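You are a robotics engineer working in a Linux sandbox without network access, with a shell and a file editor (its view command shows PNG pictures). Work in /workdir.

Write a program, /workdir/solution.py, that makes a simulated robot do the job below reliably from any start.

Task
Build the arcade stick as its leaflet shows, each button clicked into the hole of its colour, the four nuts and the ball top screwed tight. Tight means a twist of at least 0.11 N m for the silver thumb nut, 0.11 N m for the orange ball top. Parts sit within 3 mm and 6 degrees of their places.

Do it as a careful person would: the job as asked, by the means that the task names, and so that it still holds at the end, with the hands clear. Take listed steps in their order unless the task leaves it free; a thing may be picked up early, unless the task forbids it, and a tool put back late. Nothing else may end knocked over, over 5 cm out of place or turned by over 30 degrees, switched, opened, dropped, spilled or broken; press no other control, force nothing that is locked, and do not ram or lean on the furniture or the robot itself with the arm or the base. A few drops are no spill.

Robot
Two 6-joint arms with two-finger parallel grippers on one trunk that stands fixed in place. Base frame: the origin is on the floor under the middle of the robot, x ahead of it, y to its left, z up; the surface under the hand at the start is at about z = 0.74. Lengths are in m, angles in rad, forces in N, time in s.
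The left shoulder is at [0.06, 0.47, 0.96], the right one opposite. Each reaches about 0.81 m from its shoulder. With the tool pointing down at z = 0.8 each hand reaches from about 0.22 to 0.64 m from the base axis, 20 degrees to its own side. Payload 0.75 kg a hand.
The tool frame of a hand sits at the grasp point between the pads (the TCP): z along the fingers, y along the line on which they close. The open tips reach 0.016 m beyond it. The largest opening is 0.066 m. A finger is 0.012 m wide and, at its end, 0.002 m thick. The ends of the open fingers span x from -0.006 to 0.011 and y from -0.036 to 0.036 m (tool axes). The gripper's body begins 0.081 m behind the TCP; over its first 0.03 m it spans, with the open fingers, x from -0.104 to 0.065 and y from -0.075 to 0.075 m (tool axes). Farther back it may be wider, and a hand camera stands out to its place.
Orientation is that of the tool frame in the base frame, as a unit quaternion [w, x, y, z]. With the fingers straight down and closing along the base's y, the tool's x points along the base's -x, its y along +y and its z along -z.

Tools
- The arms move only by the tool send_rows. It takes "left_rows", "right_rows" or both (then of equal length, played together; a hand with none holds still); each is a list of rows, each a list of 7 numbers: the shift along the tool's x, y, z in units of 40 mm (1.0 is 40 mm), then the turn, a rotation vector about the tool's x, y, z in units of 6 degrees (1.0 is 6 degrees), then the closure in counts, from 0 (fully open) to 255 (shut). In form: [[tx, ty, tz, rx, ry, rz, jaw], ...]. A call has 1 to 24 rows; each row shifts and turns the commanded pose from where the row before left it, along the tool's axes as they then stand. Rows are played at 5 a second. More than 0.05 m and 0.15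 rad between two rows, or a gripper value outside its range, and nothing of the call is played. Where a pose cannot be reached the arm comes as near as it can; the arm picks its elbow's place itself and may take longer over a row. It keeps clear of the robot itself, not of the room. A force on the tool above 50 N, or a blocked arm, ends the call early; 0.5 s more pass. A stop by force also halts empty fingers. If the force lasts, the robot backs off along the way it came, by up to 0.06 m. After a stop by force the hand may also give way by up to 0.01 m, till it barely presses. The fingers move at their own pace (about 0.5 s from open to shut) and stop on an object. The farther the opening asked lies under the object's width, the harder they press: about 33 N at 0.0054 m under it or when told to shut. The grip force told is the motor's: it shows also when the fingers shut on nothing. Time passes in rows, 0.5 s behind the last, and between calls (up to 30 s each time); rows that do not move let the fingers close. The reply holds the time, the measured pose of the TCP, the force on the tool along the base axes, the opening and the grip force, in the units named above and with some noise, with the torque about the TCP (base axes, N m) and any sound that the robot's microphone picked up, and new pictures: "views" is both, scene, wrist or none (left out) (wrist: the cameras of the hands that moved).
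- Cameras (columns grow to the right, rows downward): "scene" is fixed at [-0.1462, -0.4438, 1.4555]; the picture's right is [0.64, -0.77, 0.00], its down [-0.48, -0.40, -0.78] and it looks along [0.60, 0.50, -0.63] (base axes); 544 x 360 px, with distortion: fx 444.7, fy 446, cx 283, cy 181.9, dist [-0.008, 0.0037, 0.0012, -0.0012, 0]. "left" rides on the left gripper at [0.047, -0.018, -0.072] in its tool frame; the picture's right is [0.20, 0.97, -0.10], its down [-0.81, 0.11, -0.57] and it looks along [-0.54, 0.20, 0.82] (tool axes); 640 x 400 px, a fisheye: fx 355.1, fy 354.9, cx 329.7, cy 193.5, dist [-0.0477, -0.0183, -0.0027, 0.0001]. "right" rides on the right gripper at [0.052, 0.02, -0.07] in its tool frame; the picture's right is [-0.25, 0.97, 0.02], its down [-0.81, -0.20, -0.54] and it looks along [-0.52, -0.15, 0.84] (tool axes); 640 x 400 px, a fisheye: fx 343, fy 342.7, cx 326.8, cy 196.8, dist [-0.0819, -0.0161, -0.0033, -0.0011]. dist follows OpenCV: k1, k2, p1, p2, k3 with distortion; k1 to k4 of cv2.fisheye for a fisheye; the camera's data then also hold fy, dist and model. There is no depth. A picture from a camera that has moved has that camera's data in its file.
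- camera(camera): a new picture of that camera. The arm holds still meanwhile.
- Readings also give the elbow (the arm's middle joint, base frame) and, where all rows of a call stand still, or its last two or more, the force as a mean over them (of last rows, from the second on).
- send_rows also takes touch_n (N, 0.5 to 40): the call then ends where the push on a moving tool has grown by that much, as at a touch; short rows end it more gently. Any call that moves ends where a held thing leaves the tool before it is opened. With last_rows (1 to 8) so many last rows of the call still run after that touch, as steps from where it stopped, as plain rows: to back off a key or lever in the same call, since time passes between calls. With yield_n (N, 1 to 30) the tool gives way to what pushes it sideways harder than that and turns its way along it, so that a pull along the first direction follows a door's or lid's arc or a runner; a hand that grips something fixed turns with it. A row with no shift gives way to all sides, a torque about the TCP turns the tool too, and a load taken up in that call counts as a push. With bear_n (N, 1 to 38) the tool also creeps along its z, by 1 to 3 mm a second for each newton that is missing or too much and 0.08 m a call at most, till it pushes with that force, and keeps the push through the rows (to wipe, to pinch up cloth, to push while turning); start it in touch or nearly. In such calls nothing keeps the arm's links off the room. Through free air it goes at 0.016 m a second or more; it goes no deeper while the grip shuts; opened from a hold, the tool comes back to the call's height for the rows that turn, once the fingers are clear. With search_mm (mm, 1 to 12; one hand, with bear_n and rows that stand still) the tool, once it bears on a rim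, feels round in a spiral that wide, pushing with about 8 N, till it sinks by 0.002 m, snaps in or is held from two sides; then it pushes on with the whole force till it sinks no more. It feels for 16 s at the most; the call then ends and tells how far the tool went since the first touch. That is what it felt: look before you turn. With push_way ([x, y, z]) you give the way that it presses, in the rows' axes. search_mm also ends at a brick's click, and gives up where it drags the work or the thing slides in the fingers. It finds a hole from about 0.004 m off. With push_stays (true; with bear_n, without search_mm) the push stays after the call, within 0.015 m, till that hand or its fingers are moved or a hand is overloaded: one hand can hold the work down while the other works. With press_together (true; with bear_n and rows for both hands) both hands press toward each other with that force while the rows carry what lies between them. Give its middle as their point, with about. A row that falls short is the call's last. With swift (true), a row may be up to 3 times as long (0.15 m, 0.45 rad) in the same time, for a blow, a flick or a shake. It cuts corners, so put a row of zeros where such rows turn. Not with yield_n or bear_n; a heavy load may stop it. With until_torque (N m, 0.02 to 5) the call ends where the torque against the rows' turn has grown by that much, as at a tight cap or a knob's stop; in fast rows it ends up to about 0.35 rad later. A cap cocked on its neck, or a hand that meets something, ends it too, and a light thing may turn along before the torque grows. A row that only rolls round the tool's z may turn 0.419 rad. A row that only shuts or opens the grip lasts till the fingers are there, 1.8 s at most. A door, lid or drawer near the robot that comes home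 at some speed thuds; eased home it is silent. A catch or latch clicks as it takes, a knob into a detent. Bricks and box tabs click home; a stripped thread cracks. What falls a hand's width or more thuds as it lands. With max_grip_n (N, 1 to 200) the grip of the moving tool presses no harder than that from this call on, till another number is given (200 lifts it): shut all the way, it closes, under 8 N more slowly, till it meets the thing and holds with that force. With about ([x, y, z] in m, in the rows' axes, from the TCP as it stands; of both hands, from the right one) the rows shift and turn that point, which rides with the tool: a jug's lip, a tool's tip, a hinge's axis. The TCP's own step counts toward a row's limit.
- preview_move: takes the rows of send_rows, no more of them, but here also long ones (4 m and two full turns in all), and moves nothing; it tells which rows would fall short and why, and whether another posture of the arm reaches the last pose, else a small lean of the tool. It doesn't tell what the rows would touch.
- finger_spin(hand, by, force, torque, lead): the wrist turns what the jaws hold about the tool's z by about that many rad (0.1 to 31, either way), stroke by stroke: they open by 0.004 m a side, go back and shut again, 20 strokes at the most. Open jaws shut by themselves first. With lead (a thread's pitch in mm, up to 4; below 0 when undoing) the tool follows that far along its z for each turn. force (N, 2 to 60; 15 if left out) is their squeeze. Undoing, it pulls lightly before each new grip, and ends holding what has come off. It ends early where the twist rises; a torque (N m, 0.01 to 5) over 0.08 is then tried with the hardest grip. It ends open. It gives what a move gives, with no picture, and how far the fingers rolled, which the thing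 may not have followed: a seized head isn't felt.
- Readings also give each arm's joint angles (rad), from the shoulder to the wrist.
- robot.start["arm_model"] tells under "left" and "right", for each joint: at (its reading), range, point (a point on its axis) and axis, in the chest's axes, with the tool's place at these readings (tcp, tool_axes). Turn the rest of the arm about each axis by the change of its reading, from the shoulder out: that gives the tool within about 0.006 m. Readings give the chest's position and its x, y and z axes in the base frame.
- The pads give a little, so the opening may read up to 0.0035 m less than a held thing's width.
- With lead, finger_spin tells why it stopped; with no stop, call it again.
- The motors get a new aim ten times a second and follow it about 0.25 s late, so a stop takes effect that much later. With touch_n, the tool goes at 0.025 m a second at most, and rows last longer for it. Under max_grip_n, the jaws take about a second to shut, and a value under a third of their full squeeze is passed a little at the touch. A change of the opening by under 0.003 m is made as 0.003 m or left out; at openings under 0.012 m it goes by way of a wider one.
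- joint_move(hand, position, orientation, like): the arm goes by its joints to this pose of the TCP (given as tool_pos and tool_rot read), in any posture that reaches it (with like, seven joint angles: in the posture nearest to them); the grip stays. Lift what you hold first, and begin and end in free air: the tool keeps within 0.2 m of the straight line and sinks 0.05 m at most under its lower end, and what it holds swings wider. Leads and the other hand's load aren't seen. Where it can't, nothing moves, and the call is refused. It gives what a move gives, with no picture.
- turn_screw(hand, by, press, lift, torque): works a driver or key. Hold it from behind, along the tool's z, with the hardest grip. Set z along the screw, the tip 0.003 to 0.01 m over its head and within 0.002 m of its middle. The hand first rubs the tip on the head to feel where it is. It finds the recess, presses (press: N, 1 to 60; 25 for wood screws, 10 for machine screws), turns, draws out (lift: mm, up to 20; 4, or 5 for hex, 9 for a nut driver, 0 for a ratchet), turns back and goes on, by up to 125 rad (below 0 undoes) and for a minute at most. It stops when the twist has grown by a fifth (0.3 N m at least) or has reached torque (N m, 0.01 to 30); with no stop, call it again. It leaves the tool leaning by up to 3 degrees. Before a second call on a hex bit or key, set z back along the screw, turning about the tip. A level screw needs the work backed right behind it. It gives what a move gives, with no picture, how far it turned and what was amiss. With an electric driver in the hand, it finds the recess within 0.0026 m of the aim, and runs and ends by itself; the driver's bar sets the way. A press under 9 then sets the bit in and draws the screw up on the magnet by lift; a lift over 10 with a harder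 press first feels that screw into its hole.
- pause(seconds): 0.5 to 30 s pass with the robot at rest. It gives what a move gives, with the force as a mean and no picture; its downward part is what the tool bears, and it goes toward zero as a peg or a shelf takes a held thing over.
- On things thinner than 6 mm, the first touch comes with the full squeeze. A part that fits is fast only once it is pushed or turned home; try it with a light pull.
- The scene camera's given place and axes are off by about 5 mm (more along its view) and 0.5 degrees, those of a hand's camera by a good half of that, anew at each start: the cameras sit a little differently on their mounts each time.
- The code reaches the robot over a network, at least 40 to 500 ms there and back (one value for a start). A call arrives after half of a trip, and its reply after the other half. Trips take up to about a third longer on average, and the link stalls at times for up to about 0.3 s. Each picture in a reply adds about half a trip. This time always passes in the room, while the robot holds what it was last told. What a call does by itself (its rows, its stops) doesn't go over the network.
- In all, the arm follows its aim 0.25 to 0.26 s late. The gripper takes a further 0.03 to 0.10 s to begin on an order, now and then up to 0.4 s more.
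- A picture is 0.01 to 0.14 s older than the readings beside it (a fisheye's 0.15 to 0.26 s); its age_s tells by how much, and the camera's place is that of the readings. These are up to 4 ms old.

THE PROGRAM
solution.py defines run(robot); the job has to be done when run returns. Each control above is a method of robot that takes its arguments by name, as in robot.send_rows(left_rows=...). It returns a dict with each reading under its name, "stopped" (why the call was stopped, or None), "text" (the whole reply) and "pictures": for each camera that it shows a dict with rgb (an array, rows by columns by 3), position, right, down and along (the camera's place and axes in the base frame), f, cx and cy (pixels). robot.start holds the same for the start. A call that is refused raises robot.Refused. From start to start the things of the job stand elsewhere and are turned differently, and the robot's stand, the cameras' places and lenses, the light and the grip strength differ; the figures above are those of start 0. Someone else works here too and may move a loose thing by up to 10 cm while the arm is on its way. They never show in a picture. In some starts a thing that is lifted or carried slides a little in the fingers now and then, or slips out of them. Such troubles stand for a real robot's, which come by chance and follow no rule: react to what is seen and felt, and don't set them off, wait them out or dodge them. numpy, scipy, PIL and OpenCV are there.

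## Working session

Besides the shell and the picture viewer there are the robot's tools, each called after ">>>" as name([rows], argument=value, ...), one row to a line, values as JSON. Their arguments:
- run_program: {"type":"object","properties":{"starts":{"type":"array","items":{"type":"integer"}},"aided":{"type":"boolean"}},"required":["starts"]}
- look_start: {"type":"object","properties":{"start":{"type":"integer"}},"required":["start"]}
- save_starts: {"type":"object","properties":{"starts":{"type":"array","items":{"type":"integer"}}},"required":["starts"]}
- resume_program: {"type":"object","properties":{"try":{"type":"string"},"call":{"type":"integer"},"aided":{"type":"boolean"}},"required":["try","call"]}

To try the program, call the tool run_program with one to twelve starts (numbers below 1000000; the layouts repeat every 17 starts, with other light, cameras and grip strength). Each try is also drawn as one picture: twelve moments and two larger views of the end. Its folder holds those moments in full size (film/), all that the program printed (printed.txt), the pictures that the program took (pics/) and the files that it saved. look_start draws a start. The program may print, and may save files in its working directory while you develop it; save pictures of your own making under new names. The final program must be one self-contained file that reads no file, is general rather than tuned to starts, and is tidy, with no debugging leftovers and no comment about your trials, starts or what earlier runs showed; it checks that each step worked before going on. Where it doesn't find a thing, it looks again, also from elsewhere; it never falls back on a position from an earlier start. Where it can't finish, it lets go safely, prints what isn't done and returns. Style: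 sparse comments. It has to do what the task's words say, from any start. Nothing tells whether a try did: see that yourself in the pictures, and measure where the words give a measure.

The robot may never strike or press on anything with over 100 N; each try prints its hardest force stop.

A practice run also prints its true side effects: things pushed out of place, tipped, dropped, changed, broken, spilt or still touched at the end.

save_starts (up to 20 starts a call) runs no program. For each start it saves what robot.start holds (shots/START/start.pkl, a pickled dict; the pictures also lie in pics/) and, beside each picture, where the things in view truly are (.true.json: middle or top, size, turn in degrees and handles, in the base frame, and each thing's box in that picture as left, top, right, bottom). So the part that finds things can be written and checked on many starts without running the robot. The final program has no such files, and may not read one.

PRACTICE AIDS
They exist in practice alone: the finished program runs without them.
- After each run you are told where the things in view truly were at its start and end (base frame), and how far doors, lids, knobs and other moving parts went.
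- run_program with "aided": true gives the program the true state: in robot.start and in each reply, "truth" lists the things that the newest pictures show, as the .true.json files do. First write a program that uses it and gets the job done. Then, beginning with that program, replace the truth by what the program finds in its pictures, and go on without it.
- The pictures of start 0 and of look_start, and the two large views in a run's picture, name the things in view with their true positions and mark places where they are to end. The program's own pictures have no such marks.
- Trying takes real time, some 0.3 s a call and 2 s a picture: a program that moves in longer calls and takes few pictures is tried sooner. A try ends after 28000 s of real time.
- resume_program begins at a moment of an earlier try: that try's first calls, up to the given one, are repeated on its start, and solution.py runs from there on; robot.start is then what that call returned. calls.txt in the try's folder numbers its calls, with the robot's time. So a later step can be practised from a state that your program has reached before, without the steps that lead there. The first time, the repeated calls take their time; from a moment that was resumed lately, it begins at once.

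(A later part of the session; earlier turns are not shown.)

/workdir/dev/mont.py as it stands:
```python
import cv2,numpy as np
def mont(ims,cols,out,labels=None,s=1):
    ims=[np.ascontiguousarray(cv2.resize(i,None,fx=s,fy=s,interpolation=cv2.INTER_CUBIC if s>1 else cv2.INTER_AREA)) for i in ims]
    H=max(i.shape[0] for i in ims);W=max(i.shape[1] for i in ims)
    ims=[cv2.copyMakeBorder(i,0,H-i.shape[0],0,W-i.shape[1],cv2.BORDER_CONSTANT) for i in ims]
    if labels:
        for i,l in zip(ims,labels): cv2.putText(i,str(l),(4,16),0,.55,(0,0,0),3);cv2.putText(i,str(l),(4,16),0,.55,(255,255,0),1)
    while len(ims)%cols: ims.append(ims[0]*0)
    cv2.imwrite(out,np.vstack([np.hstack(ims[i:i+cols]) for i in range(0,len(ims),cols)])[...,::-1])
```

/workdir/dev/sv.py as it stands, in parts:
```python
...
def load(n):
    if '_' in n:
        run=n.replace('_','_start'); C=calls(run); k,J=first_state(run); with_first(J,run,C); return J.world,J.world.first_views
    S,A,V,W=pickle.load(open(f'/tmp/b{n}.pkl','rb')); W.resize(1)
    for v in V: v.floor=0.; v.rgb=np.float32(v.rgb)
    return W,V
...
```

```bash
cd /workdir && cat src/j_hands.py; cat src/a_base.py
```

```text
# Where each hand looks from: x, y, z, then yaw, lean and roll in degrees.
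LOOKOUTS = {
    "left": ((.28, .4, .99, 0, -10, 0), (.44, .38, .98, 0, 0, 0), (.53, .22, .97, -10, 10, 0),
             (.43, .1, .96, -10, 0, 0), (.27, .12, .98, 0, -10, 0), (.45, .2, .95, 70, 0, 0),
             (.33, .3, .88, -20, 25, 0), (.35, .33, .96, -85, 5, 0), (.52, .2, .93, -80, 10, 15),
             (.5, .48, .94, -90, 0, 0)),
    "right": ((.28, -.32, .98, 0, -10, 0), (.44, -.33, .98, 0, 0, 0), (.53, -.2, .97, 0, 10, 0),
              (.42, -.06, .96, 10, 0, 0), (.27, -.05, .98, 0, -10, 0), (.4, -.12, .95, -70, 0, 0),
              (.33, -.22, .88, 25, 25, 0), (.33, -.27, .96, 85, 5, 0), (.52, -.06, .93, 80, 15, -15),
              (.53, -.3, .94, 90, 0, 0))}
DETOURS = np.array([(0, 0, 0, 0, 0, 0), (-.02, .04, -.015, 15, 0, 0), (-.01, -.04, -.015, -15, 8, 0)])


def lookout(x, y, z, yaw, lean, roll):
    pose = hand_pose((x, y, z), yaw * DEG, lean * DEG)
    return pose @ Pose(R=turn(-EX * roll * DEG))


class Hands:
    """Looking, fetching and carrying with two arms, one at a time."""

    def __init__(self, robot):
        self.arms = [Arm(robot, side) for side in ("left", "right")]
        self.world, self.busy, self.tours, self.poor_views = World(), None, 0, []

    def rest(self, arm):
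        return hand_pose(arm.shoulder + vec(0.28, 0, 0.01), 0)

    def tour(self, arm):
        """Pictures from all of an arm's lookouts, which lie a little elsewhere each time."""
        poses = [arm.drawn_in(lookout(*(spot + DETOURS[self.tours % len(DETOURS)]))) for spot in LOOKOUTS[arm.side]]
        arm.jaw, views = WIDEST, []
        arm.jump(poses[0])
        for pose in poses:
            if arm.margins(pose).min() > -0.1:
                arm.move(pose, pose)
                views.append(arm.look())
        arm.move(self.rest(arm))
        return views

    def survey(self):
        self.arms[0].jump(self.rest(self.arms[0]))
        views = []
        for arm in self.arms[::-1]:
            own = self.tour(arm)
            arm.find_mount(own)
            for view in own:
                arm.settle(view)
                view.mask_fingers()
            balance(arm, own)
            views += own
        self.tours += 1
        if not self.world.take_stock(views):
            raise Trouble("the case or the panel was not found")
        log('survey', len(self.world.things), self.world.scale, [arm.offsets / DEG for arm in self.arms])  # DEV

    def look_around(self, kind, seats):
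        self.engage(None)
        self.world.review([view for arm in self.arms for view in self.tour(arm)], kind, seats)
        self.tours += 1
        log('looked around', [(t.kind, (t.pose.p / MM).round().tolist(), round(t.pose.tilt / DEG)) for t in self.world.of_kind(kind) if t.seat is None], len(self.world.things))  # DEV

    def engage(self, arm):
        """Sends the other arm to its rest."""
        if self.busy not in (None, arm):
            self.travel(self.busy, self.rest(self.busy))
        self.busy = arm

    def travel(self, arm, goal):
        """Goes to a pose over the things in between, as low as is safe."""
        self.engage(arm)
        room, goal = Room(self.world, arm.load), arm.drawn_in(goal)
        if arm.margins(goal).min() < -0.15:
            raise Trouble(f"the {arm.side} arm cannot bend that way")
        for rise in np.arange(0, 0.16, 0.012):
            height = max(arm.tool.p[2], goal.p[2]) + rise
            over = [arm.drawn_in(pose + UP * (height - pose.p[2])) for pose in (arm.tool, goal)]
            if room.clear(arm, [arm.forward(q + arm.offsets) for q in arm.course(*over, 0.012)], 12 * MM):
                break
        if not arm.in_step:
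            arm.move(over[0])
            arm.jump(over[0])
        stairs = [goal + UP * step for step in (0.024, 0.01) if goal.p[2] + step < height - 5 * MM]
        arm.move(*over, over[1], *stairs, goal)

    def look_at(self, arm, point, marks, like, distance):
        """Looks at a point from where many of the marks show, with the hand turned nearly like the given pose."""
        room, outlook, options = Room(self.world, arm.load), arm.outlook(), []
        yaws = np.r_[like.yaw + np.pi + vec(-80, -40, 0, 40, 80) * DEG, heading(point - arm.shoulder)]
        turns = [like.R] + [hand_pose(point, yaw, lean * DEG).R for yaw in yaws for lean in (-20, -5, 10, 25, 40)]
        for R, farther, aside in itertools.product(turns, (1, 1.25, 1.6), (-0.6, 0, 0.6)):
            pose = arm.gaze(R, point, distance * farther, aside)
            share = np.average(outlook.sample(pose.inv(marks)[None])[1][0], weights=(norm(marks - point) + 0.04) ** -2)
            grazing = max(0.6 - unit(pose(arm.mount.p) - point)[2], 0)
            poor = sum(norm(pose(arm.mount.p) - eye) < 0.03 for eye in self.poor_views)
            effort = norm(turn_of(R @ like.R.T)) + 8 * norm(pose.p - like.p)
            options.append((0.3 / (share + 0.02) + 5 * grazing + poor + effort, pose))
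        for _, pose in sorted(options, key=first):
            if np.isfinite(strain(arm, pose)) and room.clear(arm, [pose], 10 * MM):
                self.travel(arm, pose)
                return arm.look()
        raise Trouble(f"the {arm.side} hand has no free view")

    def view_work(self, arm, point, like=None):
        """Looks at a point of the work: closely with the hand nearly like a given pose, or else widely."""
        face, distance = self.world.face, 0.15 if like else 0.2
        like = like or arm.gaze(hand_pose(point, heading(point - arm.shoulder), 12 * DEG).R, point, distance)
        return self.look_at(arm, point, face.pose(face.shape.lines[::3, 0]), like, distance)

    def pick(self, arm, thing, grip):
        world, shape, arm.jaw = self.world, thing.shape, grip.opening
        world.misses.append(thing.pose @ grip.tool)
        view = self.look_at(arm, (thing.middle + thing.pose(grip.point)) / 2, np.vstack(thing.solids),
                            thing.pose @ grip.tool, 0.12 + shape.height / 2 + shape.radius / 3)
        world.refind(view, thing)
        goal = thing.squared @ grip.tool
        sunk = world.floor_under(thing) - goal(finger_solids(0)[0])[:, 2].min()
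        goal += UP * max(sunk, 0)
        self.travel(arm, goal + 7 * MM * UP)
        arm.reach(goal, (1.2 if thing.kind in SCREWED else 1.8) * MM)
        if (arm.tool.p - goal.p)[2] > 4 * MM:
            raise Astray(f"the fingers did not get down to the {thing.name}")
        if sunk > 0:
            arm.move(goal - MM * UP, pace=0.004, free=False, push=2)
        arm.grip(0, max_grip_n=200)
        log('gripped', thing.kind, arm.opening / MM, grip.width / MM, goal.inv(arm.tool.p) / MM)  # DEV
        if abs(arm.opening + 1.5 * MM - grip.width) > 4 * MM:
            raise Astray(f"the fingers missed the {thing.name}")
        hold = arm.tool.inv @ thing.pose
        hold = hold.turned(turn_onto(hold.axis, unit(hold.axis * (EX + UP))), hold(grip.point))
        arm.move(goal + 0.018 * UP, pace=0.01, free=False)
        log('   rose', (arm.tool.p - goal.p) / MM)  # DEV
        if (arm.tool.p - goal.p)[2] < 4 * MM:
            raise Astray(f"the {thing.name} did not come up")
        arm.load, arm.hold, arm.grasp, arm.origin = thing, hold - EY * hold(grip.point)[1], grip, thing.squared
        arm.move(goal + 0.035 * UP, pace=0.015)
        world.misses.pop()
        self.check_hold(arm, arm.look())

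    def check_hold(self, arm, view):
        """Sees how the load sits in the fingers; a slip or a swivel is believed only where it fits clearly better."""
        thing = arm.load
        thing.pose = view.tool @ arm.hold
        frame = flat_pose(thing.pose(arm.grasp.point), heading(view.tool.R[:, 1]))

        def loose(axis, angles, swivel):
            poses = [thing.pose.turned(turn(axis * angle), frame.p) for angle in angles]
            slack = [0.5 * MM, 3 * MM, 3 * MM, swivel, swivel / 3, 0.05]
            return max((Fit([view], thing.shape, pose, slack, (16, 10, 6, 4, 2), frame) for pose in poses), key=merit)

        firm = Fit([view], thing.shape, thing.pose, [0.3 * MM, MM, 0.3 * MM, 0.002, 0.002, 0.02], (8, 5, 3, 2), frame)
        slid = loose(thing.pose.axis, (0, -0.5, 0.5) if thing.kind == "lever" else (0,), 0.03)
        fit = slid if slid.support > firm.support + 0.08 else firm
        if fit.support < 0.45:
            swung = loose(view.tool.R[:, 1], np.linspace(-0.9, 0.9, 10), 0.1)
            log('   swung', swung.support, fit.support, turn_of(swung.pose.R @ thing.pose.R.T) / DEG)  # DEV
            fit = swung if swung.support > 0.6 else fit
        note('hold', view, thing, fit, firm.support, slid.support)  # DEV
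        if fit.support > 0.45:
            thing.pose, arm.hold = fit.pose, view.tool.inv @ fit.pose

    def let_go(self, arm):
        if arm.load is not None:
            arm.load.pose, arm.load = arm.tool @ arm.hold, None
        opening = arm.jaw if arm.jaw > arm.opening - MM else min(arm.opening + 9 * MM, WIDEST)
        arm.move(arm.drawn_in(arm.tool + 0.03 * UP), pace=0.015, jaw=opening)

    def put_down(self, arm, pose):
        thing, points, goal = arm.load, np.vstack(arm.load.shape.solids), pose @ arm.hold.inv
        if not np.isfinite(strain(arm, goal) + Room(self.world, thing).crowding(goal, arm.opening, 0.01)):
            goal = pose @ arm.grasp.tool
        goal += UP * (pose(points)[:, 2].min() - (goal @ arm.hold)(points)[:, 2].min())
        goal += FLAT * (pose(thing.shape.middle) - (goal @ arm.hold)(thing.shape.middle))
        self.travel(arm, goal + 0.012 * UP)
        arm.reach(goal + 4 * MM * UP, 2 * MM, 2)
        arm.move(goal - 0.5 * MM * UP, pace=0.004, free=False, push=1.5)
        self.let_go(arm)
        thing.pose = pose + (thing.middle - pose(thing.shape.middle)) * FLAT

    def relay(self, arm, spot):
        """Puts the load down on a spot of the mat, after a look whether that is still bare."""
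        solid, goal = spot(arm.load.shape.solids[0]) * FLAT + UP * self.world.level, spot @ arm.grasp.tool
        marks = np.vstack([solid.mean(0) + (solid - solid.mean(0)) * share for share in (0.2, 0.5, 0.75, 1)])
        self.world.misses.append(goal)
        view = self.look_at(arm, marks.mean(0), marks, goal, 0.13 + arm.grasp.point[2])
        self.check_hold(arm, view)
        rgb, free = self.world.clear_view(view).sample(marks[None])
        log('   bare', likeness("mat", rgb)[free].sum() / (free.sum() + 1e-9), free.mean())  # DEV
        if likeness("mat", rgb)[free].sum() < 0.7 * free.sum() - 1:
            raise Astray(f"something lies where the {arm.load.name} was to be put down")
        self.put_down(arm, spot)
        self.world.misses.pop()

    def fetch(self, things, goal):
        """Gets one of these parts into a hand that can bring it to the goal; gives the last leg of the way."""
        for _ in range(4):
            leg, thing = min(((plan_leg(self.world, self.arms, thing, goal), thing) for thing in things),
                             key=lambda plan: plan[0].cost)
            if not np.isfinite(leg.cost):
                raise Astray(f"there is no way to bring the {thing.name} to its place")
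            log('LEG', thing.kind, leg.arm.side, round(leg.grip.lean / DEG), leg.final, leg.start.p / MM, leg.end.p / MM, leg.cost)  # DEV
            thing.pose, things = leg.start, [thing]
            self.pick(leg.arm, thing, leg.grip)
            if leg.final:
                return leg
            self.relay(leg.arm, leg.end)
        raise Trouble(f"the {things[0].name} did not get within reach")
"""Assembles the arcade stick in the order of its leaflet, guided by the two hand cameras."""
import copy
import functools
import itertools
import time

import cv2
import numpy as np
from scipy import ndimage
from scipy.spatial.transform import Rotation

MM = 1e-3
DEG = np.pi / 180
EX, EY, UP = np.eye(3)
FLAT = EX + EY


def vec(*values):
    return np.array(values, float)


def first(items):
    return items[0]


def norm(v):
    return np.linalg.norm(v, axis=-1)


def unit(v):
    return v / (norm(v)[..., None] + 1e-12)


def turn(v):
    return cv2.Rodrigues(np.asarray(v, float))[0]


def turn_of(matrix):
    return Rotation.from_matrix(matrix).as_rotvec()


def turn_onto(a, b):
    axis = np.cross(a, b)
    return turn(unit(axis) * np.arctan2(norm(axis), a @ b))


def wrap(angle, period=2 * np.pi):
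    return (angle + period / 2) % period - period / 2


def heading(v):
    return np.arctan2(v[..., 1], v[..., 0])


class Pose:
    def __init__(self, p=(0, 0, 0), R=None):
        self.p = np.array(p, float)
        self.R = np.eye(3) if R is None else R

    def __call__(self, points):
        return np.asarray(points) @ self.R.T + self.p

    def __matmul__(self, other):
        return Pose(self(other.p), self.R @ other.R)

    def __add__(self, shift):
        return Pose(self.p + shift, self.R)

    def __sub__(self, shift):
        return Pose(self.p - shift, self.R)

    @property
    def inv(self):
        return Pose(-self.p @ self.R, self.R.T)

    @property
    def axis(self):
        return self.R[..., 2]

    @property
    def yaw(self):
        return heading(self.R[:, 0])

    @property
    def tilt(self):
        return np.arccos(np.clip(self.R[..., 2, 2], -1, 1))

    def turned(self, R, about=None):
        about = self.p if about is None else about
        return Pose(about + R @ (self.p - about), R @ self.R)


def flat_pose(p, yaw=0.0):
    return Pose(p, turn(UP * yaw))
```

```bash
cd /workdir && cat dev/lg.sh dev/sb.sh dev/sw.py; grep -n -i "setback\|STROKES\|tight" runs/042_start158/log.txt | cut -c1-170 | head -70
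```

```text
#!/bin/bash
# lg.sh run from to [extra grep -v pattern]
f=$(ls -d /workdir/runs/${1/_/_start}*|head -1)/log.txt
awk -F@ -v a=${2:-0} -v b=${3:-99999} '$1+0>=a && $1+0<=b' $f | grep -v "CHECKP\|hardest press\|[se] stops so far\|swing\|${4:-zzzz}" | sed 's/  */ /g; s/\[ /[/g; s/ \]/]/g; s/\(\.[0-9][0-9]\)[0-9]*/\1/g' | cut -c1-${W:-170}
#!/bin/bash
# sb.sh run before after [from to]: context of each setback
f=$(ls -d /workdir/runs/${1/_/_start}*|head -1)/log.txt
awk -F@ -v a=${4:-0} -v b=${5:-99999} '$1+0>=a && $1+0<=b' $f | grep -v "CHECKP\|>> send_rows stopped\| rej \|review" | uniq | grep -B${2:-5} -A${3:-2} SETBACK | sed 's/np.float64//g; s/  */ /g; s/\[ /[/g; s/ \]/]/g; s/\(\.[0-9][0-9]\)[0-9]*/\1/g; s/\.0,/,/g' | cut -c1-${W:-120}
"table of all screw swings -> /tmp/SW.pkl"
from lib import *
import re
out=[]
for d in sorted(glob.glob('/workdir/runs/039*')+glob.glob('/workdir/runs/04[02-9]*')):
    run=d.split('/')[-1]
    if not os.path.exists(d+'/log.txt'): continue
    C=calls(run); n,job=first_state(run); cur=None
    if n>100: continue
    for l in open(d+'/log.txt'):
        w=l.split()
        if len(w)<2: continue
        if w[1]=='LEG': kind=w[2]
        if w[1]=='STROKES': cur=dict(run=run[:3]+'_'+run[-3:],kind=kind,side=w[2],lean=float(w[3]),sweep=float(w[4]),rows=[]); out.append(cur)
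        if w[1]=='swing':
            i=int(w[0].split('@')[0]); r=C[i][2]; s=cur['side']; a=job.arms[s=='right']; T=a.told_tool(r)
            off,creep=[[float(x) for x in m.split()] for m in re.findall(r'\[([^\]]*)\]',l)]
            cur['rows'].append(dict(i=i,turned=float(w[2]),a=float(w[3]),off=off,creep=creep,g=r[s+'_finger_force'],w=r[s+'_width'],F=np.array(r[s+'_force']),M=np.array(r[s+'_moment']),R=T.R,p=T.p,q=a.inverse(T),fr=a.frames(a.inverse(T))[1]))
pickle.dump(out,open('/tmp/SW.pkl','wb'))
22:75@161 SETBACK the lever did not come up
68:178@385 STROKES left 40.0 1.571
155:301@634 STROKES left 0.0 5.655
209:378@780 STROKES left 0.0 5.76
252:436@891 SETBACK the left arm: stopped in row 2 (left hand): the held thing left the tool; the commanded pose is now the measured one
254:437@892 STROKES left 0.0 5.76
256:447@912 SETBACK the left arm: stopped in row 2 (left hand): the held thing left the tool; the commanded pose is now the measured one
258:448@914 STROKES left 0.0 5.76
259:453@920 SETBACK the nut is not on its thread
276:517@1047 STROKES left 0.0 5.655
315:567@1149 SETBACK the left arm: stopped in row 2 (left hand): the held thing left the tool; the commanded pose is now the measured one
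317:568@1150 STROKES left 0.0 5.655
323:583@1176 STROKES left 0.0 5.76
327:593@1200 SETBACK the left arm: stopped in row 5 (left hand): the held thing left the tool; the commanded pose is now the measured one
329:594@1202 STROKES left 0.0 5.76
331:600@1214 SETBACK the left arm: stopped in row 7 (left hand): the held thing left the tool; the commanded pose is now the measured one
333:601@1216 STROKES left 0.0 5.76
334:608@1230 SETBACK the nut is not on its thread
339:655@1313 STROKES left 0.0 5.655
343:663@1353 SETBACK the left arm: stopped in row 7 (left hand): the held thing left the tool; the commanded pose is now the measured one
345:664@1355 STROKES left 0.0 5.655
347:670@1368 SETBACK the left arm: stopped in row 5 (left hand): the held thing left the tool; the commanded pose is now the measured one
349:671@1369 STROKES left 0.0 5.655
351:677@1381 SETBACK the left arm: stopped in row 6 (left hand): the held thing left the tool; the commanded pose is now the measured one
353:678@1382 STROKES left 0.0 5.655
355:684@1395 SETBACK the left arm: stopped in row 6 (left hand): the held thing left the tool; the commanded pose is now the measured one
357:685@1397 STROKES left 0.0 5.655
359:691@1409 SETBACK the left arm: stopped in row 5 (left hand): the held thing left the tool; the commanded pose is now the measured one
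361:692@1410 STROKES left 0.0 5.655
363:701@1424 SETBACK the left arm: stopped in row 2 (left hand): the held thing left the tool; the commanded pose is now the measured one
365:702@1426 STROKES left 0.0 5.655
366:707@1432 SETBACK the nut is not on its thread
```

```bash
cd /workdir && grep -c . runs/042*/log.txt; for r in runs/042*; do echo $r; grep -h "STROKES\|is tight\|Setback" $r/log.txt $r/printed.txt | cut -c1-110 | sort -n | uniq | tr '\n' ';' | sed 's/STROKES //g' | cut -c1-900; echo; done
```

```text
runs/042_start153/log.txt:480
runs/042_start154/log.txt:1005
runs/042_start155/log.txt:569
runs/042_start156/log.txt:528
runs/042_start158/log.txt:368
runs/042_start162/log.txt:658
runs/042_start164/log.txt:514
runs/042_start166/log.txt:647
runs/042_start167/log.txt:660
runs/042_start169/log.txt:600
runs/042_start153
The ball is tight at 0.48 N m.;The nut is tight at 0.23 N m.;The nut is tight at 0.25 N m.;The nut is tight at 0.27 N m.;141@328 right 40.0 1.466;255@583 left 16.0 2.409;324@755 right 8.0 2.932;387@924 left 0.0 5.655;735@1687 left 0.0 5.655;

runs/042_start154
Setback: the left arm: stopped in row 3 (left hand): the held thing left the tool; the commanded pose is now t;Setback: the left arm: stopped in row 4 (left hand): the force on the tool passed its limit at 50 N (the readi;Setback: the nut did not get tight;The ball is tight at 0.21 N m.;The nut is tight at 0.15 N m.;The nut is tight at 0.20 N m.;The nut is tight at 0.21 N m.;The nut is tight at 0.22 N m.;215@459 right 24.0 2.199;297@653 left 40.0 0.733;600@1165 left 32.0 0.942;742@1385 left 32.0 1.047;810@1502 right 0.0 5.655;869@1632 left 0.0 5.655;907@1718 left 32.0 1.257;1022@1910 left 32.0 1.257;1419@2649 left 32.0 2.094;

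runs/042_start155
The ball is tight at 0.42 N m.;The nut is tight at 0.31 N m.;The nut is tight at 0.32 N m.;The nut is tight at 0.36 N m.;160@335 left 24.0 2.304;275@572 left 0.0 5.655;357@723 left 0.0 5.655;442@885 left 0.0 5.655;834@1627 left 0.0 5.655;

runs/042_start156
Setback: the lever is not where it was;The ball is tight at 0.36 N m.;The nut is tight at 0.24 N m.;The nut is tight at 0.28 N m.;The nut is tight at 0.35 N m.;187@392 left 40.0 1.466;304@611 left 0.0 5.655;378@750 left 0.0 5.655;475@932 left 0.0 5.655;859@1635 left 0.0 5.655;

runs/042_start158
Setback: the left arm: stopped in row 2 (left hand): the held thing left the tool; the commanded pose is now t;Setback: the left arm: stopped in row 5 (left hand): the held thing left the tool; the commanded pose is now t;Setback: the left arm: stopped in row 6 (left hand): the held thing left the tool; the commanded pose is now t;Setback: the left arm: stopped in row 7 (left hand): the held thing left the tool; the commanded pose is now t;Setback: the lever did not come up;Setback: the nut is not on its thread;The nut is tight at 0.21 N m.;The nut is tight at 0.23 N m.;The nut is tight at 0.26 N m.;178@385 left 40.0 1.571;301@634 left 0.0 5.655;378@780 left 0.0 5.76;437@892 left 0.0 5.76;448@914 left 0.0 5.76;517@1047 left 0.0 5.655;568@1150 left 0.0 5.655;583@1176 left 0.0 5.76;594@1202 left 0.0 5.76;601@1216 left 0.0 5.76;655@1313 left 0.0 5.655;664@1355 left 0.0 5.655;671@1369 left 0

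runs/042_start162
The ball is tight at 0.17 N m.;The nut is tight at 0.21 N m.;The nut is tight at 0.23 N m.;The nut is tight at 0.27 N m.;169@372 right 40.0 1.152;398@799 left 32.0 1.78;523@1052 left 16.0 2.199;604@1234 left 0.0 5.655;976@2002 left 8.0 2.618;

runs/042_start164
Setback: the blue button is not where it was;The ball is tight at 0.41 N m.;The nut is tight at 0.19 N m.;The nut is tight at 0.28 N m.;The nut is tight at 0.33 N m.;136@340 left 0.0 5.655;192@481 left 0.0 5.655;248@622 left 0.0 5.655;307@768 left 0.0 5.655;769@1858 left 0.0 5.655;

runs/042_start166
Setback: the nut is not where it was;The ball is tight at 0.27 N m.;The nut is tight at 0.19 N m.;The nut is tight at 0.20 N m.;The nut is tight at 0.25 N m.;The nut is tight at 0.27 N m.;173@447 right 24.0 2.199;291@750 left 40.0 0.733;510@1266 right 0.0 5.655;592@1460 left 0.0 5.655;932@2249 left 32.0 2.094;

runs/042_start167
Setback: the nut is not on its thread;Setback: the nut is not where it was;Setback: the nut lies another way than it seemed;The ball is tight at 0.23 N m.;The nut is tight at 0.12 N m.;The nut is tight at 0.20 N m.;The nut is tight at 0.23 N m.;The nut is tight at 0.24 N m.;159@386 right 32.0 1.78;325@751 left 8.0 2.513;448@1056 left 0.0 5.655;522@1246 left 0.0 5.655;660@1566 left 0.0 5.76;1013@2382 left 0.0 5.655;

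runs/042_start169
Setback: the blue button is not where it was;Setback: the lever did not come up;The ball is tight at 0.49 N m.;The nut is tight at 0.20 N m.;The nut is tight at 0.22 N m.;The nut is tight at 0.24 N m.;The nut is tight at 0.26 N m.;253@557 left 40.0 1.361;388@815 left 0.0 5.655;460@960 left 0.0 5.76;538@1103 left 0.0 5.655;971@1945 left 0.0 5.655;
```

```bash
cd /workdir && sed -n '209,260p;276,318p' runs/042_start158/log.txt | sed 's/  */ /g; s/\[ /[/g; s/ \]/]/g' | grep -v CHECKP | cut -c1-110
```

```text
378@780 STROKES left 0.0 5.76
386@798 swing 0.0 5.76 [-0.86 -0.44 -0.3] 9.7 0.12 [-0.48 -0.21]
387@802 back [2.11 0.59 -5.79]
391@810 swing 5.76 5.76 [1.22 -0.24 -0.23] 8.6 0.11 [-0.75 -0.08]
392@814 back [-0. 0.39 -3.29]
394@819 swing 11.519 5.76 [1.08 -0.5 0.05] 8.6 0.08 [-0.8 0.01]
395@824 back [-0.42 1.01 -0.51]
397@830 swing 17.279 5.76 [0.19 -0.23 -0.05] 10.1 0.08 [-0.74 0.3]
398@834 back [-0.17 -0.05 -0.58]
400@840 swing 23.038 5.76 [-0.11 -0.1 0.05] 9.0 0.05 [-0.96 0.33]
401@846 back [-0.41 0.73 3.02]
403@850 swing 28.798 3.246 [0.11 0.33 0.13] 9.1 0.06 [-1.17 0.29]
404@853 back [-1.71 0.62 0.91]
406@855 swing 32.044 0.4 [0.35 0.3 -0.22] 33.3 0.1 [-0.92 0.36]
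407@856 swing 32.044 0.8 [0.52 0.41 -0.21] 33.2 0.07 [-0.92 0.36]
408@858 swing 32.044 1.2 [0.64 0.44 0.06] 32.9 0.11 [-0.92 0.36]
409@858 swing 32.044 1.6 [0.87 0.4 0.06] 32.8 0.11 [-0.92 0.36]
410@860 swing 32.044 2.0 [0.87 0.01 0.16] 32.4 0.08 [-0.92 0.36]
411@860 swing 32.044 2.4 [1. 0.01 0.16] 33.1 0.12 [-0.92 0.36]
412@862 swing 32.044 2.8 [0.98 0.1 0.25] 33.5 0.07 [-0.92 0.36]
413@863 swing 32.044 3.2 [1.11 -0.24 0.24] 33.1 0.11 [-0.92 0.36]
414@864 swing 32.044 3.6 [0.95 -0.35 0.26] 33.2 0.06 [-0.92 0.36]
415@865 swing 32.044 4.0 [1.11 -0.23 0.36] 33.1 0.06 [-0.92 0.36]
416@866 swing 32.044 4.4 [1.06 -0.23 0.38] 32.8 0.07 [-0.92 0.36]
417@867 swing 32.044 4.8 [0.79 -0.57 0.47] 33.3 0.05 [-0.92 0.36]
418@868 swing 32.044 5.2 [0.52 -0.43 0.48] 33.0 0.11 [-0.92 0.36]
419@869 swing 32.044 5.6 [0.39 -0.22 0.38] 33.0 0.13 [-0.92 0.36]
420@870 swing 32.044 5.76 [0.33 -0.08 0.39] 33.0 0.08 [-0.92 0.36]
421@875 back [0.77 -0.25 -0.92]
423@877 swing 37.804 0.4 [-0.08 0.41 -0.19] 33.1 0.12 [-0.91 0.42]
424@878 swing 37.804 0.8 [0.1 0.31 -0.1] 32.7 0.1 [-0.91 0.42]
425@879 swing 37.804 1.2 [0.08 0.32 0.09] 32.2 0.08 [-0.91 0.42]
426@880 swing 37.804 1.6 [1.06 0.36 0.2] 33.0 0.07 [-0.91 0.42]
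427@881 swing 37.804 2.0 [1.08 0.14 0.39] 32.5 0.1 [-0.91 0.42]
428@882 swing 37.804 2.4 [0.97 0.09 0.49] 32.6 0.09 [-0.91 0.42]
429@883 swing 37.804 2.8 [0.94 0.06 0.49] 33.4 0.12 [-0.91 0.42]
430@884 swing 37.804 3.2 [1.07 -0.08 0.29] 33.4 0.07 [-0.91 0.42]
431@885 swing 37.804 3.6 [1.23 0.11 0.69] 32.6 0.09 [-0.91 0.42]
432@886 swing 37.804 4.0 [1.14 -0.13 0.69] 33.4 0.09 [-0.91 0.42]
433@887 swing 37.804 4.4 [1.16 -0.51 0.38] 32.8 0.23 [-0.91 0.42]
434@888 swing 37.804 4.8 [2.5 -0.82 0.38] 33.1 0.28 [-0.91 0.42]
435@889 swing 37.804 4.9 [5.69 -1.57 0.22] 32.9 -0.08 [-0.91 0.42]
436@891 >> send_rows stopped in row 2 (left hand): the held thing left the tool; the commanded pose is now the
436@891 SETBACK the left arm: stopped in row 2 (left hand): the held thing left the tool; the commanded pose i
437@892 STROKES left 0.0 5.76
447@912 >> send_rows stopped in row 2 (left hand): the held thing left the tool; the commanded pose is now the
447@912 SETBACK the left arm: stopped in row 2 (left hand): the held thing left the tool; the commanded pose i
448@914 STROKES left 0.0 5.76
453@920 SETBACK the nut is not on its thread
500@1006 review panel 0.888 0.826 [-1.29 4.71 -0.46]
517@1047 STROKES left 0.0 5.655
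523@1062 swing 0.0 5.655 [-0.27 0.41 0.09] 10.0 0.04 [0.83 0.76]
524@1066 back [-1.46 0.47 0.56]
526@1072 swing 5.655 5.655 [-0.21 -0.12 0.08] 9.2 0.09 [0.93 0.54]
527@1077 back [-0.27 -0.34 -0.68]
529@1082 swing 11.31 5.655 [-0.17 0.24 -0.13] 9.5 0.07 [1.05 0.76]
530@1087 back [-0.49 -0.07 -0.22]
532@1092 swing 16.965 5.655 [-0.05 -0.04 -0.03] 9.4 0.08 [0.92 0.42]
533@1097 back [0.21 -0.31 -1.02]
535@1102 swing 22.619 5.655 [0.07 0.23 0.06] 8.8 0.04 [1.05 0.58]
536@1107 back [-0.95 -0.04 0.14]
538@1112 swing 28.274 3.77 [-0.44 -0.02 -0.08] 8.8 0.05 [1.05 0.4]
539@1115 back [0.62 -0.23 -0.45]
541@1117 swing 32.044 0.4 [-0. -0. 0.01] 32.8 0.12 [1.17 0.55]
542@1118 swing 32.044 0.8 [0.03 -0.05 0.01] 33.0 0.09 [1.17 0.55]
543@1119 swing 32.044 1.2 [-0.13 -0.06 -0.07] 33.3 0.14 [1.17 0.55]
544@1120 swing 32.044 1.6 [-0.04 0.03 0.02] 33.2 0.11 [1.17 0.55]
545@1122 swing 32.044 2.0 [-0.07 -0.06 0.04] 32.8 0.04 [1.17 0.55]
546@1122 swing 32.044 2.4 [-0.14 0. 0.43] 33.3 0.11 [1.17 0.55]
547@1124 swing 32.044 2.8 [-0.15 0. 0.5] 33.1 0.12 [1.17 0.55]
548@1124 swing 32.044 3.2 [-0.11 0.05 0.5] 32.6 0.11 [1.17 0.55]
549@1126 swing 32.044 3.6 [-0.13 -0.04 0.49] 33.0 0.16 [1.17 0.55]
550@1127 swing 32.044 4.0 [-0.09 -0.05 0.48] 33.2 0.13 [1.17 0.55]
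551@1128 swing 32.044 4.4 [-0.25 -0.1 0.58] 32.8 0.14 [1.17 0.55]
552@1129 swing 32.044 4.8 [-0.17 -0.08 0.67] 32.6 0.13 [1.17 0.55]
553@1130 swing 32.044 5.2 [-0.25 -0.04 0.67] 33.0 0.07 [1.17 0.55]
554@1131 swing 32.044 5.6 [-0.36 0.2 0.68] 33.6 0.04 [1.17 0.55]
555@1136 back [1.19 -0.76 -1.27]
557@1138 swing 37.644 0.4 [-0.05 -0.09 0.01] 32.9 0.06 [1.21 0.4]
558@1139 swing 37.644 0.8 [-0.17 -0.09 0.13] 32.6 0.01 [1.21 0.4]
559@1140 swing 37.644 1.2 [-0.28 0.34 0.53] 33.1 0.1 [1.21 0.4]
560@1141 swing 37.644 1.6 [-0.19 0.46 0.54] 33.3 0.12 [1.21 0.4]
561@1142 swing 37.644 2.0 [-0.08 0.3 0.25] 32.4 0.07 [1.21 0.4]
562@1143 swing 37.644 2.4 [0.29 0.24 0.46] 32.7 0.11 [1.21 0.4]
563@1144 swing 37.644 2.8 [0.29 0.47 0.35] 32.9 0.15 [1.21 0.4]
564@1145 swing 37.644 3.2 [0.4 0.34 0.44] 33.4 0.12 [1.21 0.4]
565@1146 swing 37.644 3.6 [0.93 -0.02 0.35] 33.2 0.22 [1.21 0.4]
566@1147 swing 37.644 4.0 [8.18 0.59 1.06] 33.1 0.15 [1.21 0.4]
567@1149 >> send_rows stopped in row 2 (left hand): the held thing left the tool; the commanded pose is now th
567@1149 SETBACK the left arm: stopped in row 2 (left hand): the held thing left the tool; the commanded pose 
568@1150 STROKES left 0.0 5.655
578@1168 swing 37.644 0.4 [-1.74 -0.19 0.] 33.0 0.24 [-0.17 -0.15]
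```

```bash
cd /workdir && export OMP_NUM_THREADS=1 && cat dev/lib.py && cat src/d_kin.py && (test -f /tmp/SW.pkl || (cd dev && python3 sw.py)); cat > dev/sw2.py <<'E'
import pickle,numpy as np
np.set_printoptions(precision=2,suppress=True,linewidth=170)
S=pickle.load(open('/tmp/SW.pkl','rb'))
for k,s in enumerate(S):
    if s['lean']>20: print(k,s['run'],s['kind'],s['side'],s['lean'],s['sweep'],len(s['rows']),sum(r['g']>25 for r in s['rows']), round(s['rows'][-1]['turned']+s['rows'][-1]['a'],1) if s['rows'] else '')
E
python3 dev/sw2.py
```

```text
import glob,pickle,os,sys,time
DEBUG=True
_d=os.path.dirname(os.path.abspath(__file__))
for _f in sorted(glob.glob(_d+'/../src/[a-y]_*.py')): exec(compile(open(_f).read(),_f,'exec'))
from mont import mont
np.set_printoptions(precision=2,suppress=True,linewidth=200)
def q2R(q): return Rotation.from_quat([q[1],q[2],q[3],q[0]]).as_matrix()
def told(p): return Pose(p['position'],Rotation.from_matrix(np.array([p['right'],p['down'],p['along']]).T).as_matrix())
def draw(v,items,s=2,crop=None):
    im=cv2.resize(v.rgb.clip(0,255).astype(np.uint8),None,fx=s,fy=s,interpolation=cv2.INTER_CUBIC)
    cs,_=cv2.findContours(cv2.resize(v.free,None,fx=s,fy=s,interpolation=0),cv2.RETR_LIST,cv2.CHAIN_APPROX_SIMPLE); cv2.drawContours(im,cs,-1,(120,120,255),1)
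    for sh,pose in items:
        X=sh if isinstance(sh,np.ndarray) else sh.edges(pose.inv(v.pose.p))[0]
        for u in (v.project(pose(X))+.5)*s-.5: cv2.circle(im,tuple((u*16).astype(int).tolist()),16,(255,0,255),-1,cv2.LINE_AA,4)
    if crop is not None:
        c=(v.project(crop[0])*s).astype(int); h=int(crop[1]*s); im=cv2.getRectSubPix(im,(2*h,2*h),(float(c[0]),float(c[1])))
    return im
def survey(run,tags=None):
    S,L=pickle.load(open(glob.glob(f'/workdir/runs/{run}/log.pkl')[0],'rb')); V=[]; A={}
    for h in('right','left'):
        a=A[h]=Linkage(S,h); vs=[]
        for l in L:
            if l['h']==h and l['r']['pictures'] and l['r'][h+'_width']>.06: v=a.view(l['r']['pictures'][h],l['r'][h+'_width']); v.tag=l['tag']; vs.append(v)
        a.find_mount(vs)
        for v in vs: a.settle(v); v.mask_fingers()
        V+=vs
    return S,A,V
def calls(run):
    f=open(glob.glob(f'/workdir/runs/{run}*/calls.pkl')[0],'rb'); L=[]
    while True:
        try: L.append(pickle.load(f))
        except Exception: return L
def pic(p): return dict(p,rgb=cv2.imdecode(p['rgb'],1))
def note(tag,view,thing,fit,*more): print(tag,thing.kind,f'{fit.support:.2f}/{fit.share:.2f}',(fit.pose(thing.shape.middle)-thing.middle)/MM,(turn_of(fit.pose.R@thing.pose.R.T)/DEG).round(1),*more)
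log=print
class Unp(pickle.Unpickler):
    def persistent_load(s,n): return globals()[n]
def state(run,n): return Unp(open(glob.glob(f'/workdir/runs/{run}*/state{n}.pkl')[0],'rb')).load()[2]
def view_at(job,C,i,off=0):
    n,kw,r=C[i-off]; side=kw['camera']; a=job.arms[side=='right']
    w=[c[2][side+'_width'] for c in C[:i-off+1] if side+'_width' in c[2]][-1]
    v=a.view(pic(r['pictures'][side]),w); v.mask_fingers(); return v
def show(ims,n=2,f='a'):
    ims=list(ims)
    while len(ims)%n: ims.append(ims[0]*0)
    cv2.imwrite(f'/workdir/v/{f}.png',np.vstack([np.hstack(ims[i:i+n]) for i in range(0,len(ims),n)])[...,::-1])
def notes(run):
    f=open(glob.glob(f'/workdir/runs/{run}*/notes.pkl')[0],'rb'); L={}
    while True:
        try: x=pickle.load(f); L[x[0]]=x
        except Exception: return L
def noted(job,C,N,off=0):
    k,i,tag,kind,p0,p1,vp,free=N; v=view_at(job,C,i,off); v.free=np.unpackbits(free).reshape(v.free.shape); return v,kind,Pose(*p0),Pose(*p1)
def aims(C):
    "per call: side, aim, q, wrench"
    A={s:Arm(type('R',(),dict(start=dict(C[0][2],pictures={k:pic(p) for k,p in C[0][2]['pictures'].items()}))),s) for s in('left','right')}; P={}; out={}
    for i,(n,kw,r) in enumerate(C):
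        if n=='joint_move': s=kw['hand']; P[s]=Pose(kw['position'],q2R(kw['orientation']))
        elif n=='send_rows':
            s='left' if 'left_rows' in kw else 'right'
            for row in kw[s+'_rows']: P[s]=P[s]@Pose(np.array(row[:3])*.04,turn(np.array(row[3:6])*6*DEG))
        else: continue
        if 'refused' in r: continue
        a=A[s]; out[i]=(a,a.inverse(P[s]),a.inverse(a.told_tool(r)),np.r_[r[s+'_force'],r[s+'_moment']])
    return out
def tour_views(job,C,end):
    "views of the look-around that ended at call end"
    idx=[i for i in range(end-45,end+1) if C[i][0]=='camera'][-20:]
    return [view_at(job,C,i) for i in idx]
def last_state(run,n):
    job=state(run,max(s for s in(int(f.split('state')[1][:-4]) for f in glob.glob(f'/workdir/runs/{run}*/state*.pkl')) if s<=n)); job.world.resize(1); return job
def first_state(run):
    n=min(int(f.split('state')[1][:-4]) for f in glob.glob(f'/workdir/runs/{run}*/state*.pkl')); job=state(run,n); job.world.resize(1); return n,job
def with_first(job,run,C):
    n,j0=first_state(run); W=job.world
    W.first_views=[view_at(j0,C,i) for i in range(n+1) if C[i][0]=='camera']; W.first_places=[(t.kind,t.middle) for t in j0.world.things]; return job


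UPPER_ARM, FOREARM, HAND, LONGEST, STRAIGHTEST = vec(0.06, 0, 0.3), 0.3, 0.2, 0.598, 0.52
JOINT_AXES = (UP, EY, EY, UP, EY, UP)
JOINT_LOW = vec(-2.85, -1.45, 0.48, -1.95, 0.2, -2.89)
JOINT_HIGH = vec(2.85, 1.21, 2.65, 1.95, 2.04, 2.89)
JOINT_SPARE = vec(0.15, 0.01, 0.15, 0.15, 0.12, 0.12)
FINGERTIP, PEDESTAL_EDGE = vec(3, 0, 16) * MM, vec(0.205, 0, 0.838)


def finger_solids(opening):
    """Convex pieces of both fingers in the tool frame."""
    tip = np.vstack([box((-2, 7.9), (0, 2), (16,)), box((-18.6, 17), (4.5, 22.3), (-30,))])
    root = np.vstack([box((-17, 16.5), (3.5, 22), (-24,)), box((-20, 19), (4, 27), (-33,)),
                      box((-26, 26), (4, 29), (-45, -52)), box((-26, 22), (4, 20), (-75,))])
    return [(solid * MM + EY * opening / 2) * vec(1, side, 1) for solid in (tip, root) for side in (1, -1)]


def finger_outline(opening):
    y = opening / 2 / MM
    sides = (((-18.6, y + 4.55, -30), (-2, y, 16), 20), ((-1.5, y, 16.1), (7.4, y, 16.1), 8),
             ((7.9, y + 1.95, 16), (14.7, y + 17.2, -18.5), 20))
    return Shape(MM, lines=[straight_edge(a * vec(1, side, 1), b * vec(1, side, 1), -side * DARKER, count)
                            for a, b, count in sides for side in (1, -1)])


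class Linkage:
    """One arm's geometry, its joints' zero errors and the place of its camera."""

    def __init__(self, start, side):
        self.side = side
        self.signs = vec(-1, 1, 1, -1, 1, -1) if side == "left" else np.ones(6)
        self.shoulder = vec(*start["arm_model"][side]["point"][1]) + start["chest position"]
        self.offsets, self.gain = np.zeros(6), np.ones(3)
        self.told_mount = self.told_tool(start).inv @ self.told_camera(start["pictures"][side])
        self.mount = self.told_mount

    def told_tool(self, reading):
        joints = np.delete(reading[self.side + "_joint angles"], 2) * self.signs
        return Pose(reading[self.side + "_tool_pos"], self.forward(joints).R)

    @staticmethod
    def told_camera(picture):
        return Pose(picture["position"], turn(turn_of(np.c_[picture["right"], picture["down"], picture["along"]])))

    def frames(self, q):
        pose, frames = Pose(self.shoulder), []
        for axis, angle, link in zip(JOINT_AXES, q, (0 * UP, UPPER_ARM, FOREARM * UP, 0 * UP, 0 * UP, HAND * UP)):
            frames.append((pose.p, pose.R @ axis))
            R = pose.R @ turn(axis * angle)
            pose = Pose(pose.p + R @ link, R)
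        return pose, np.array(frames)

    def forward(self, q):
        return self.frames(q)[0]

    def inverse(self, pose):
        wrist = pose.p - HAND * pose.axis - self.shoulder
        upper, kink = norm(UPPER_ARM), np.arctan2(UPPER_ARM[0], UPPER_ARM[2])
        bend = np.arccos(np.clip((norm(wrist) ** 2 - upper ** 2 - FOREARM ** 2) / (2 * upper * FOREARM), -1, 1))
        lean = (np.arctan2(norm(wrist[..., :2]), wrist[..., 2])
                - np.arctan2(FOREARM * np.sin(bend), upper + FOREARM * np.cos(bend)))
        W = Rotation.from_euler("ZY", np.stack([heading(wrist), lean + bend], -1)).inv().as_matrix() @ pose.R
        return np.stack([heading(wrist), lean - kink, bend + kink, heading(W[..., 2]),
                         np.arccos(np.clip(W[..., 2, 2], -1, 1)), np.arctan2(W[..., 2, 1], -W[..., 2, 0])], -1)

    def margins(self, pose):
        q = self.inverse(pose) - self.offsets
        return np.minimum(q - JOINT_LOW, JOINT_HIGH - q)

    def stretch(self, pose):
        return norm(pose.p - HAND * pose.axis - self.shoulder)

    def drawn_in(self, pose):
        """The pose, shifted toward the shoulder if it is beyond the arm's length."""
        wrist = pose.p - HAND * pose.axis - self.shoulder
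        return pose - unit(wrist * FLAT) * max(norm(wrist[:2]) - np.sqrt(LONGEST ** 2 - wrist[2] ** 2), 0)

    def view(self, picture, opening):
        view = View(picture, self, self.inverse(self.told_camera(picture) @ self.told_mount.inv))
        view.opening = opening
        self.settle(view)
        return view

    def settle(self, view):
        view.tool = self.forward(view.joints + self.offsets + view.play)
        view.pose = view.tool @ self.mount

    def find_mount(self, views):
        """The fingers stay put in the picture while the room changes, which shows where the camera sits."""
        steady = copy.copy(views[0])
        steady.rgb = np.percentile([view.rgb for view in views], 75, axis=0).astype(np.float32)
        steady.pose, steady.free = self.told_mount, np.ones_like(steady.free)
        fit = Fit([steady], finger_outline(steady.opening), Pose(), [3 * MM] * 3 + [0.3 * DEG] * 3,
                  (30, 25, 10, 4, 2))
        if fit.support > 0.6:
            self.mount = fit.pose.inv @ self.told_mount
0 039_123 nut right 32.0 1.78 23 2 36.9
9 039_126 nut right 32.0 1.99 42 23 45.3
14 039_149 nut right 24.0 2.199 38 21 43.9
15 039_149 nut left 40.0 0.733 76 26 45.2
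18 039_149 ball left 32.0 1.99 35 0 38.1
24 040_129 nut left 32.0 1.676 41 22 40.3
29 040_131 nut left 32.0 1.676 44 25 41.5
34 040_134 nut right 24.0 2.094 41 25 41.7
35 040_134 nut left 32.0 1.885 55 38 46.1
38 040_134 ball left 24.0 2.409 35 0 39.3
39 040_139 nut left 40.0 1.466 42 20 39.2
43 040_142 nut right 32.0 1.78 21 3 32.9
44 040_142 nut left 24.0 1.99 18 2 32.3
48 042_153 nut right 40.0 1.466 24 2 32.5
53 042_154 nut right 24.0 2.199 25 10 35.5
54 042_154 nut left 40.0 0.733 140 96 57.7
55 042_154 nut left 32.0 0.942 81 81 83.1
56 042_154 nut left 32.0 1.047 23 23 91.2
59 042_154 nut left 32.0 1.257 65 65 115.7
60 042_154 nut left 32.0 1.257 51 51 134.8
61 042_154 ball left 32.0 2.094 52 1 45.3
62 042_155 nut left 24.0 2.304 51 37 46.0
67 042_156 nut left 40.0 1.466 39 17 37.9
72 042_158 nut left 40.0 1.571 45 24 41.2
89 042_162 nut right 40.0 1.152 91 63 54.8
90 042_162 nut left 32.0 1.78 52 34 43.2
99 042_166 nut right 24.0 2.199 46 31 43.1
100 042_166 nut left 40.0 0.733 74 30 42.8
103 042_166 ball left 32.0 2.094 35 0 38.5
104 042_167 nut right 32.0 1.78 81 63 53.9
110 042_169 nut left 40.0 1.361 48 24 40.2
```

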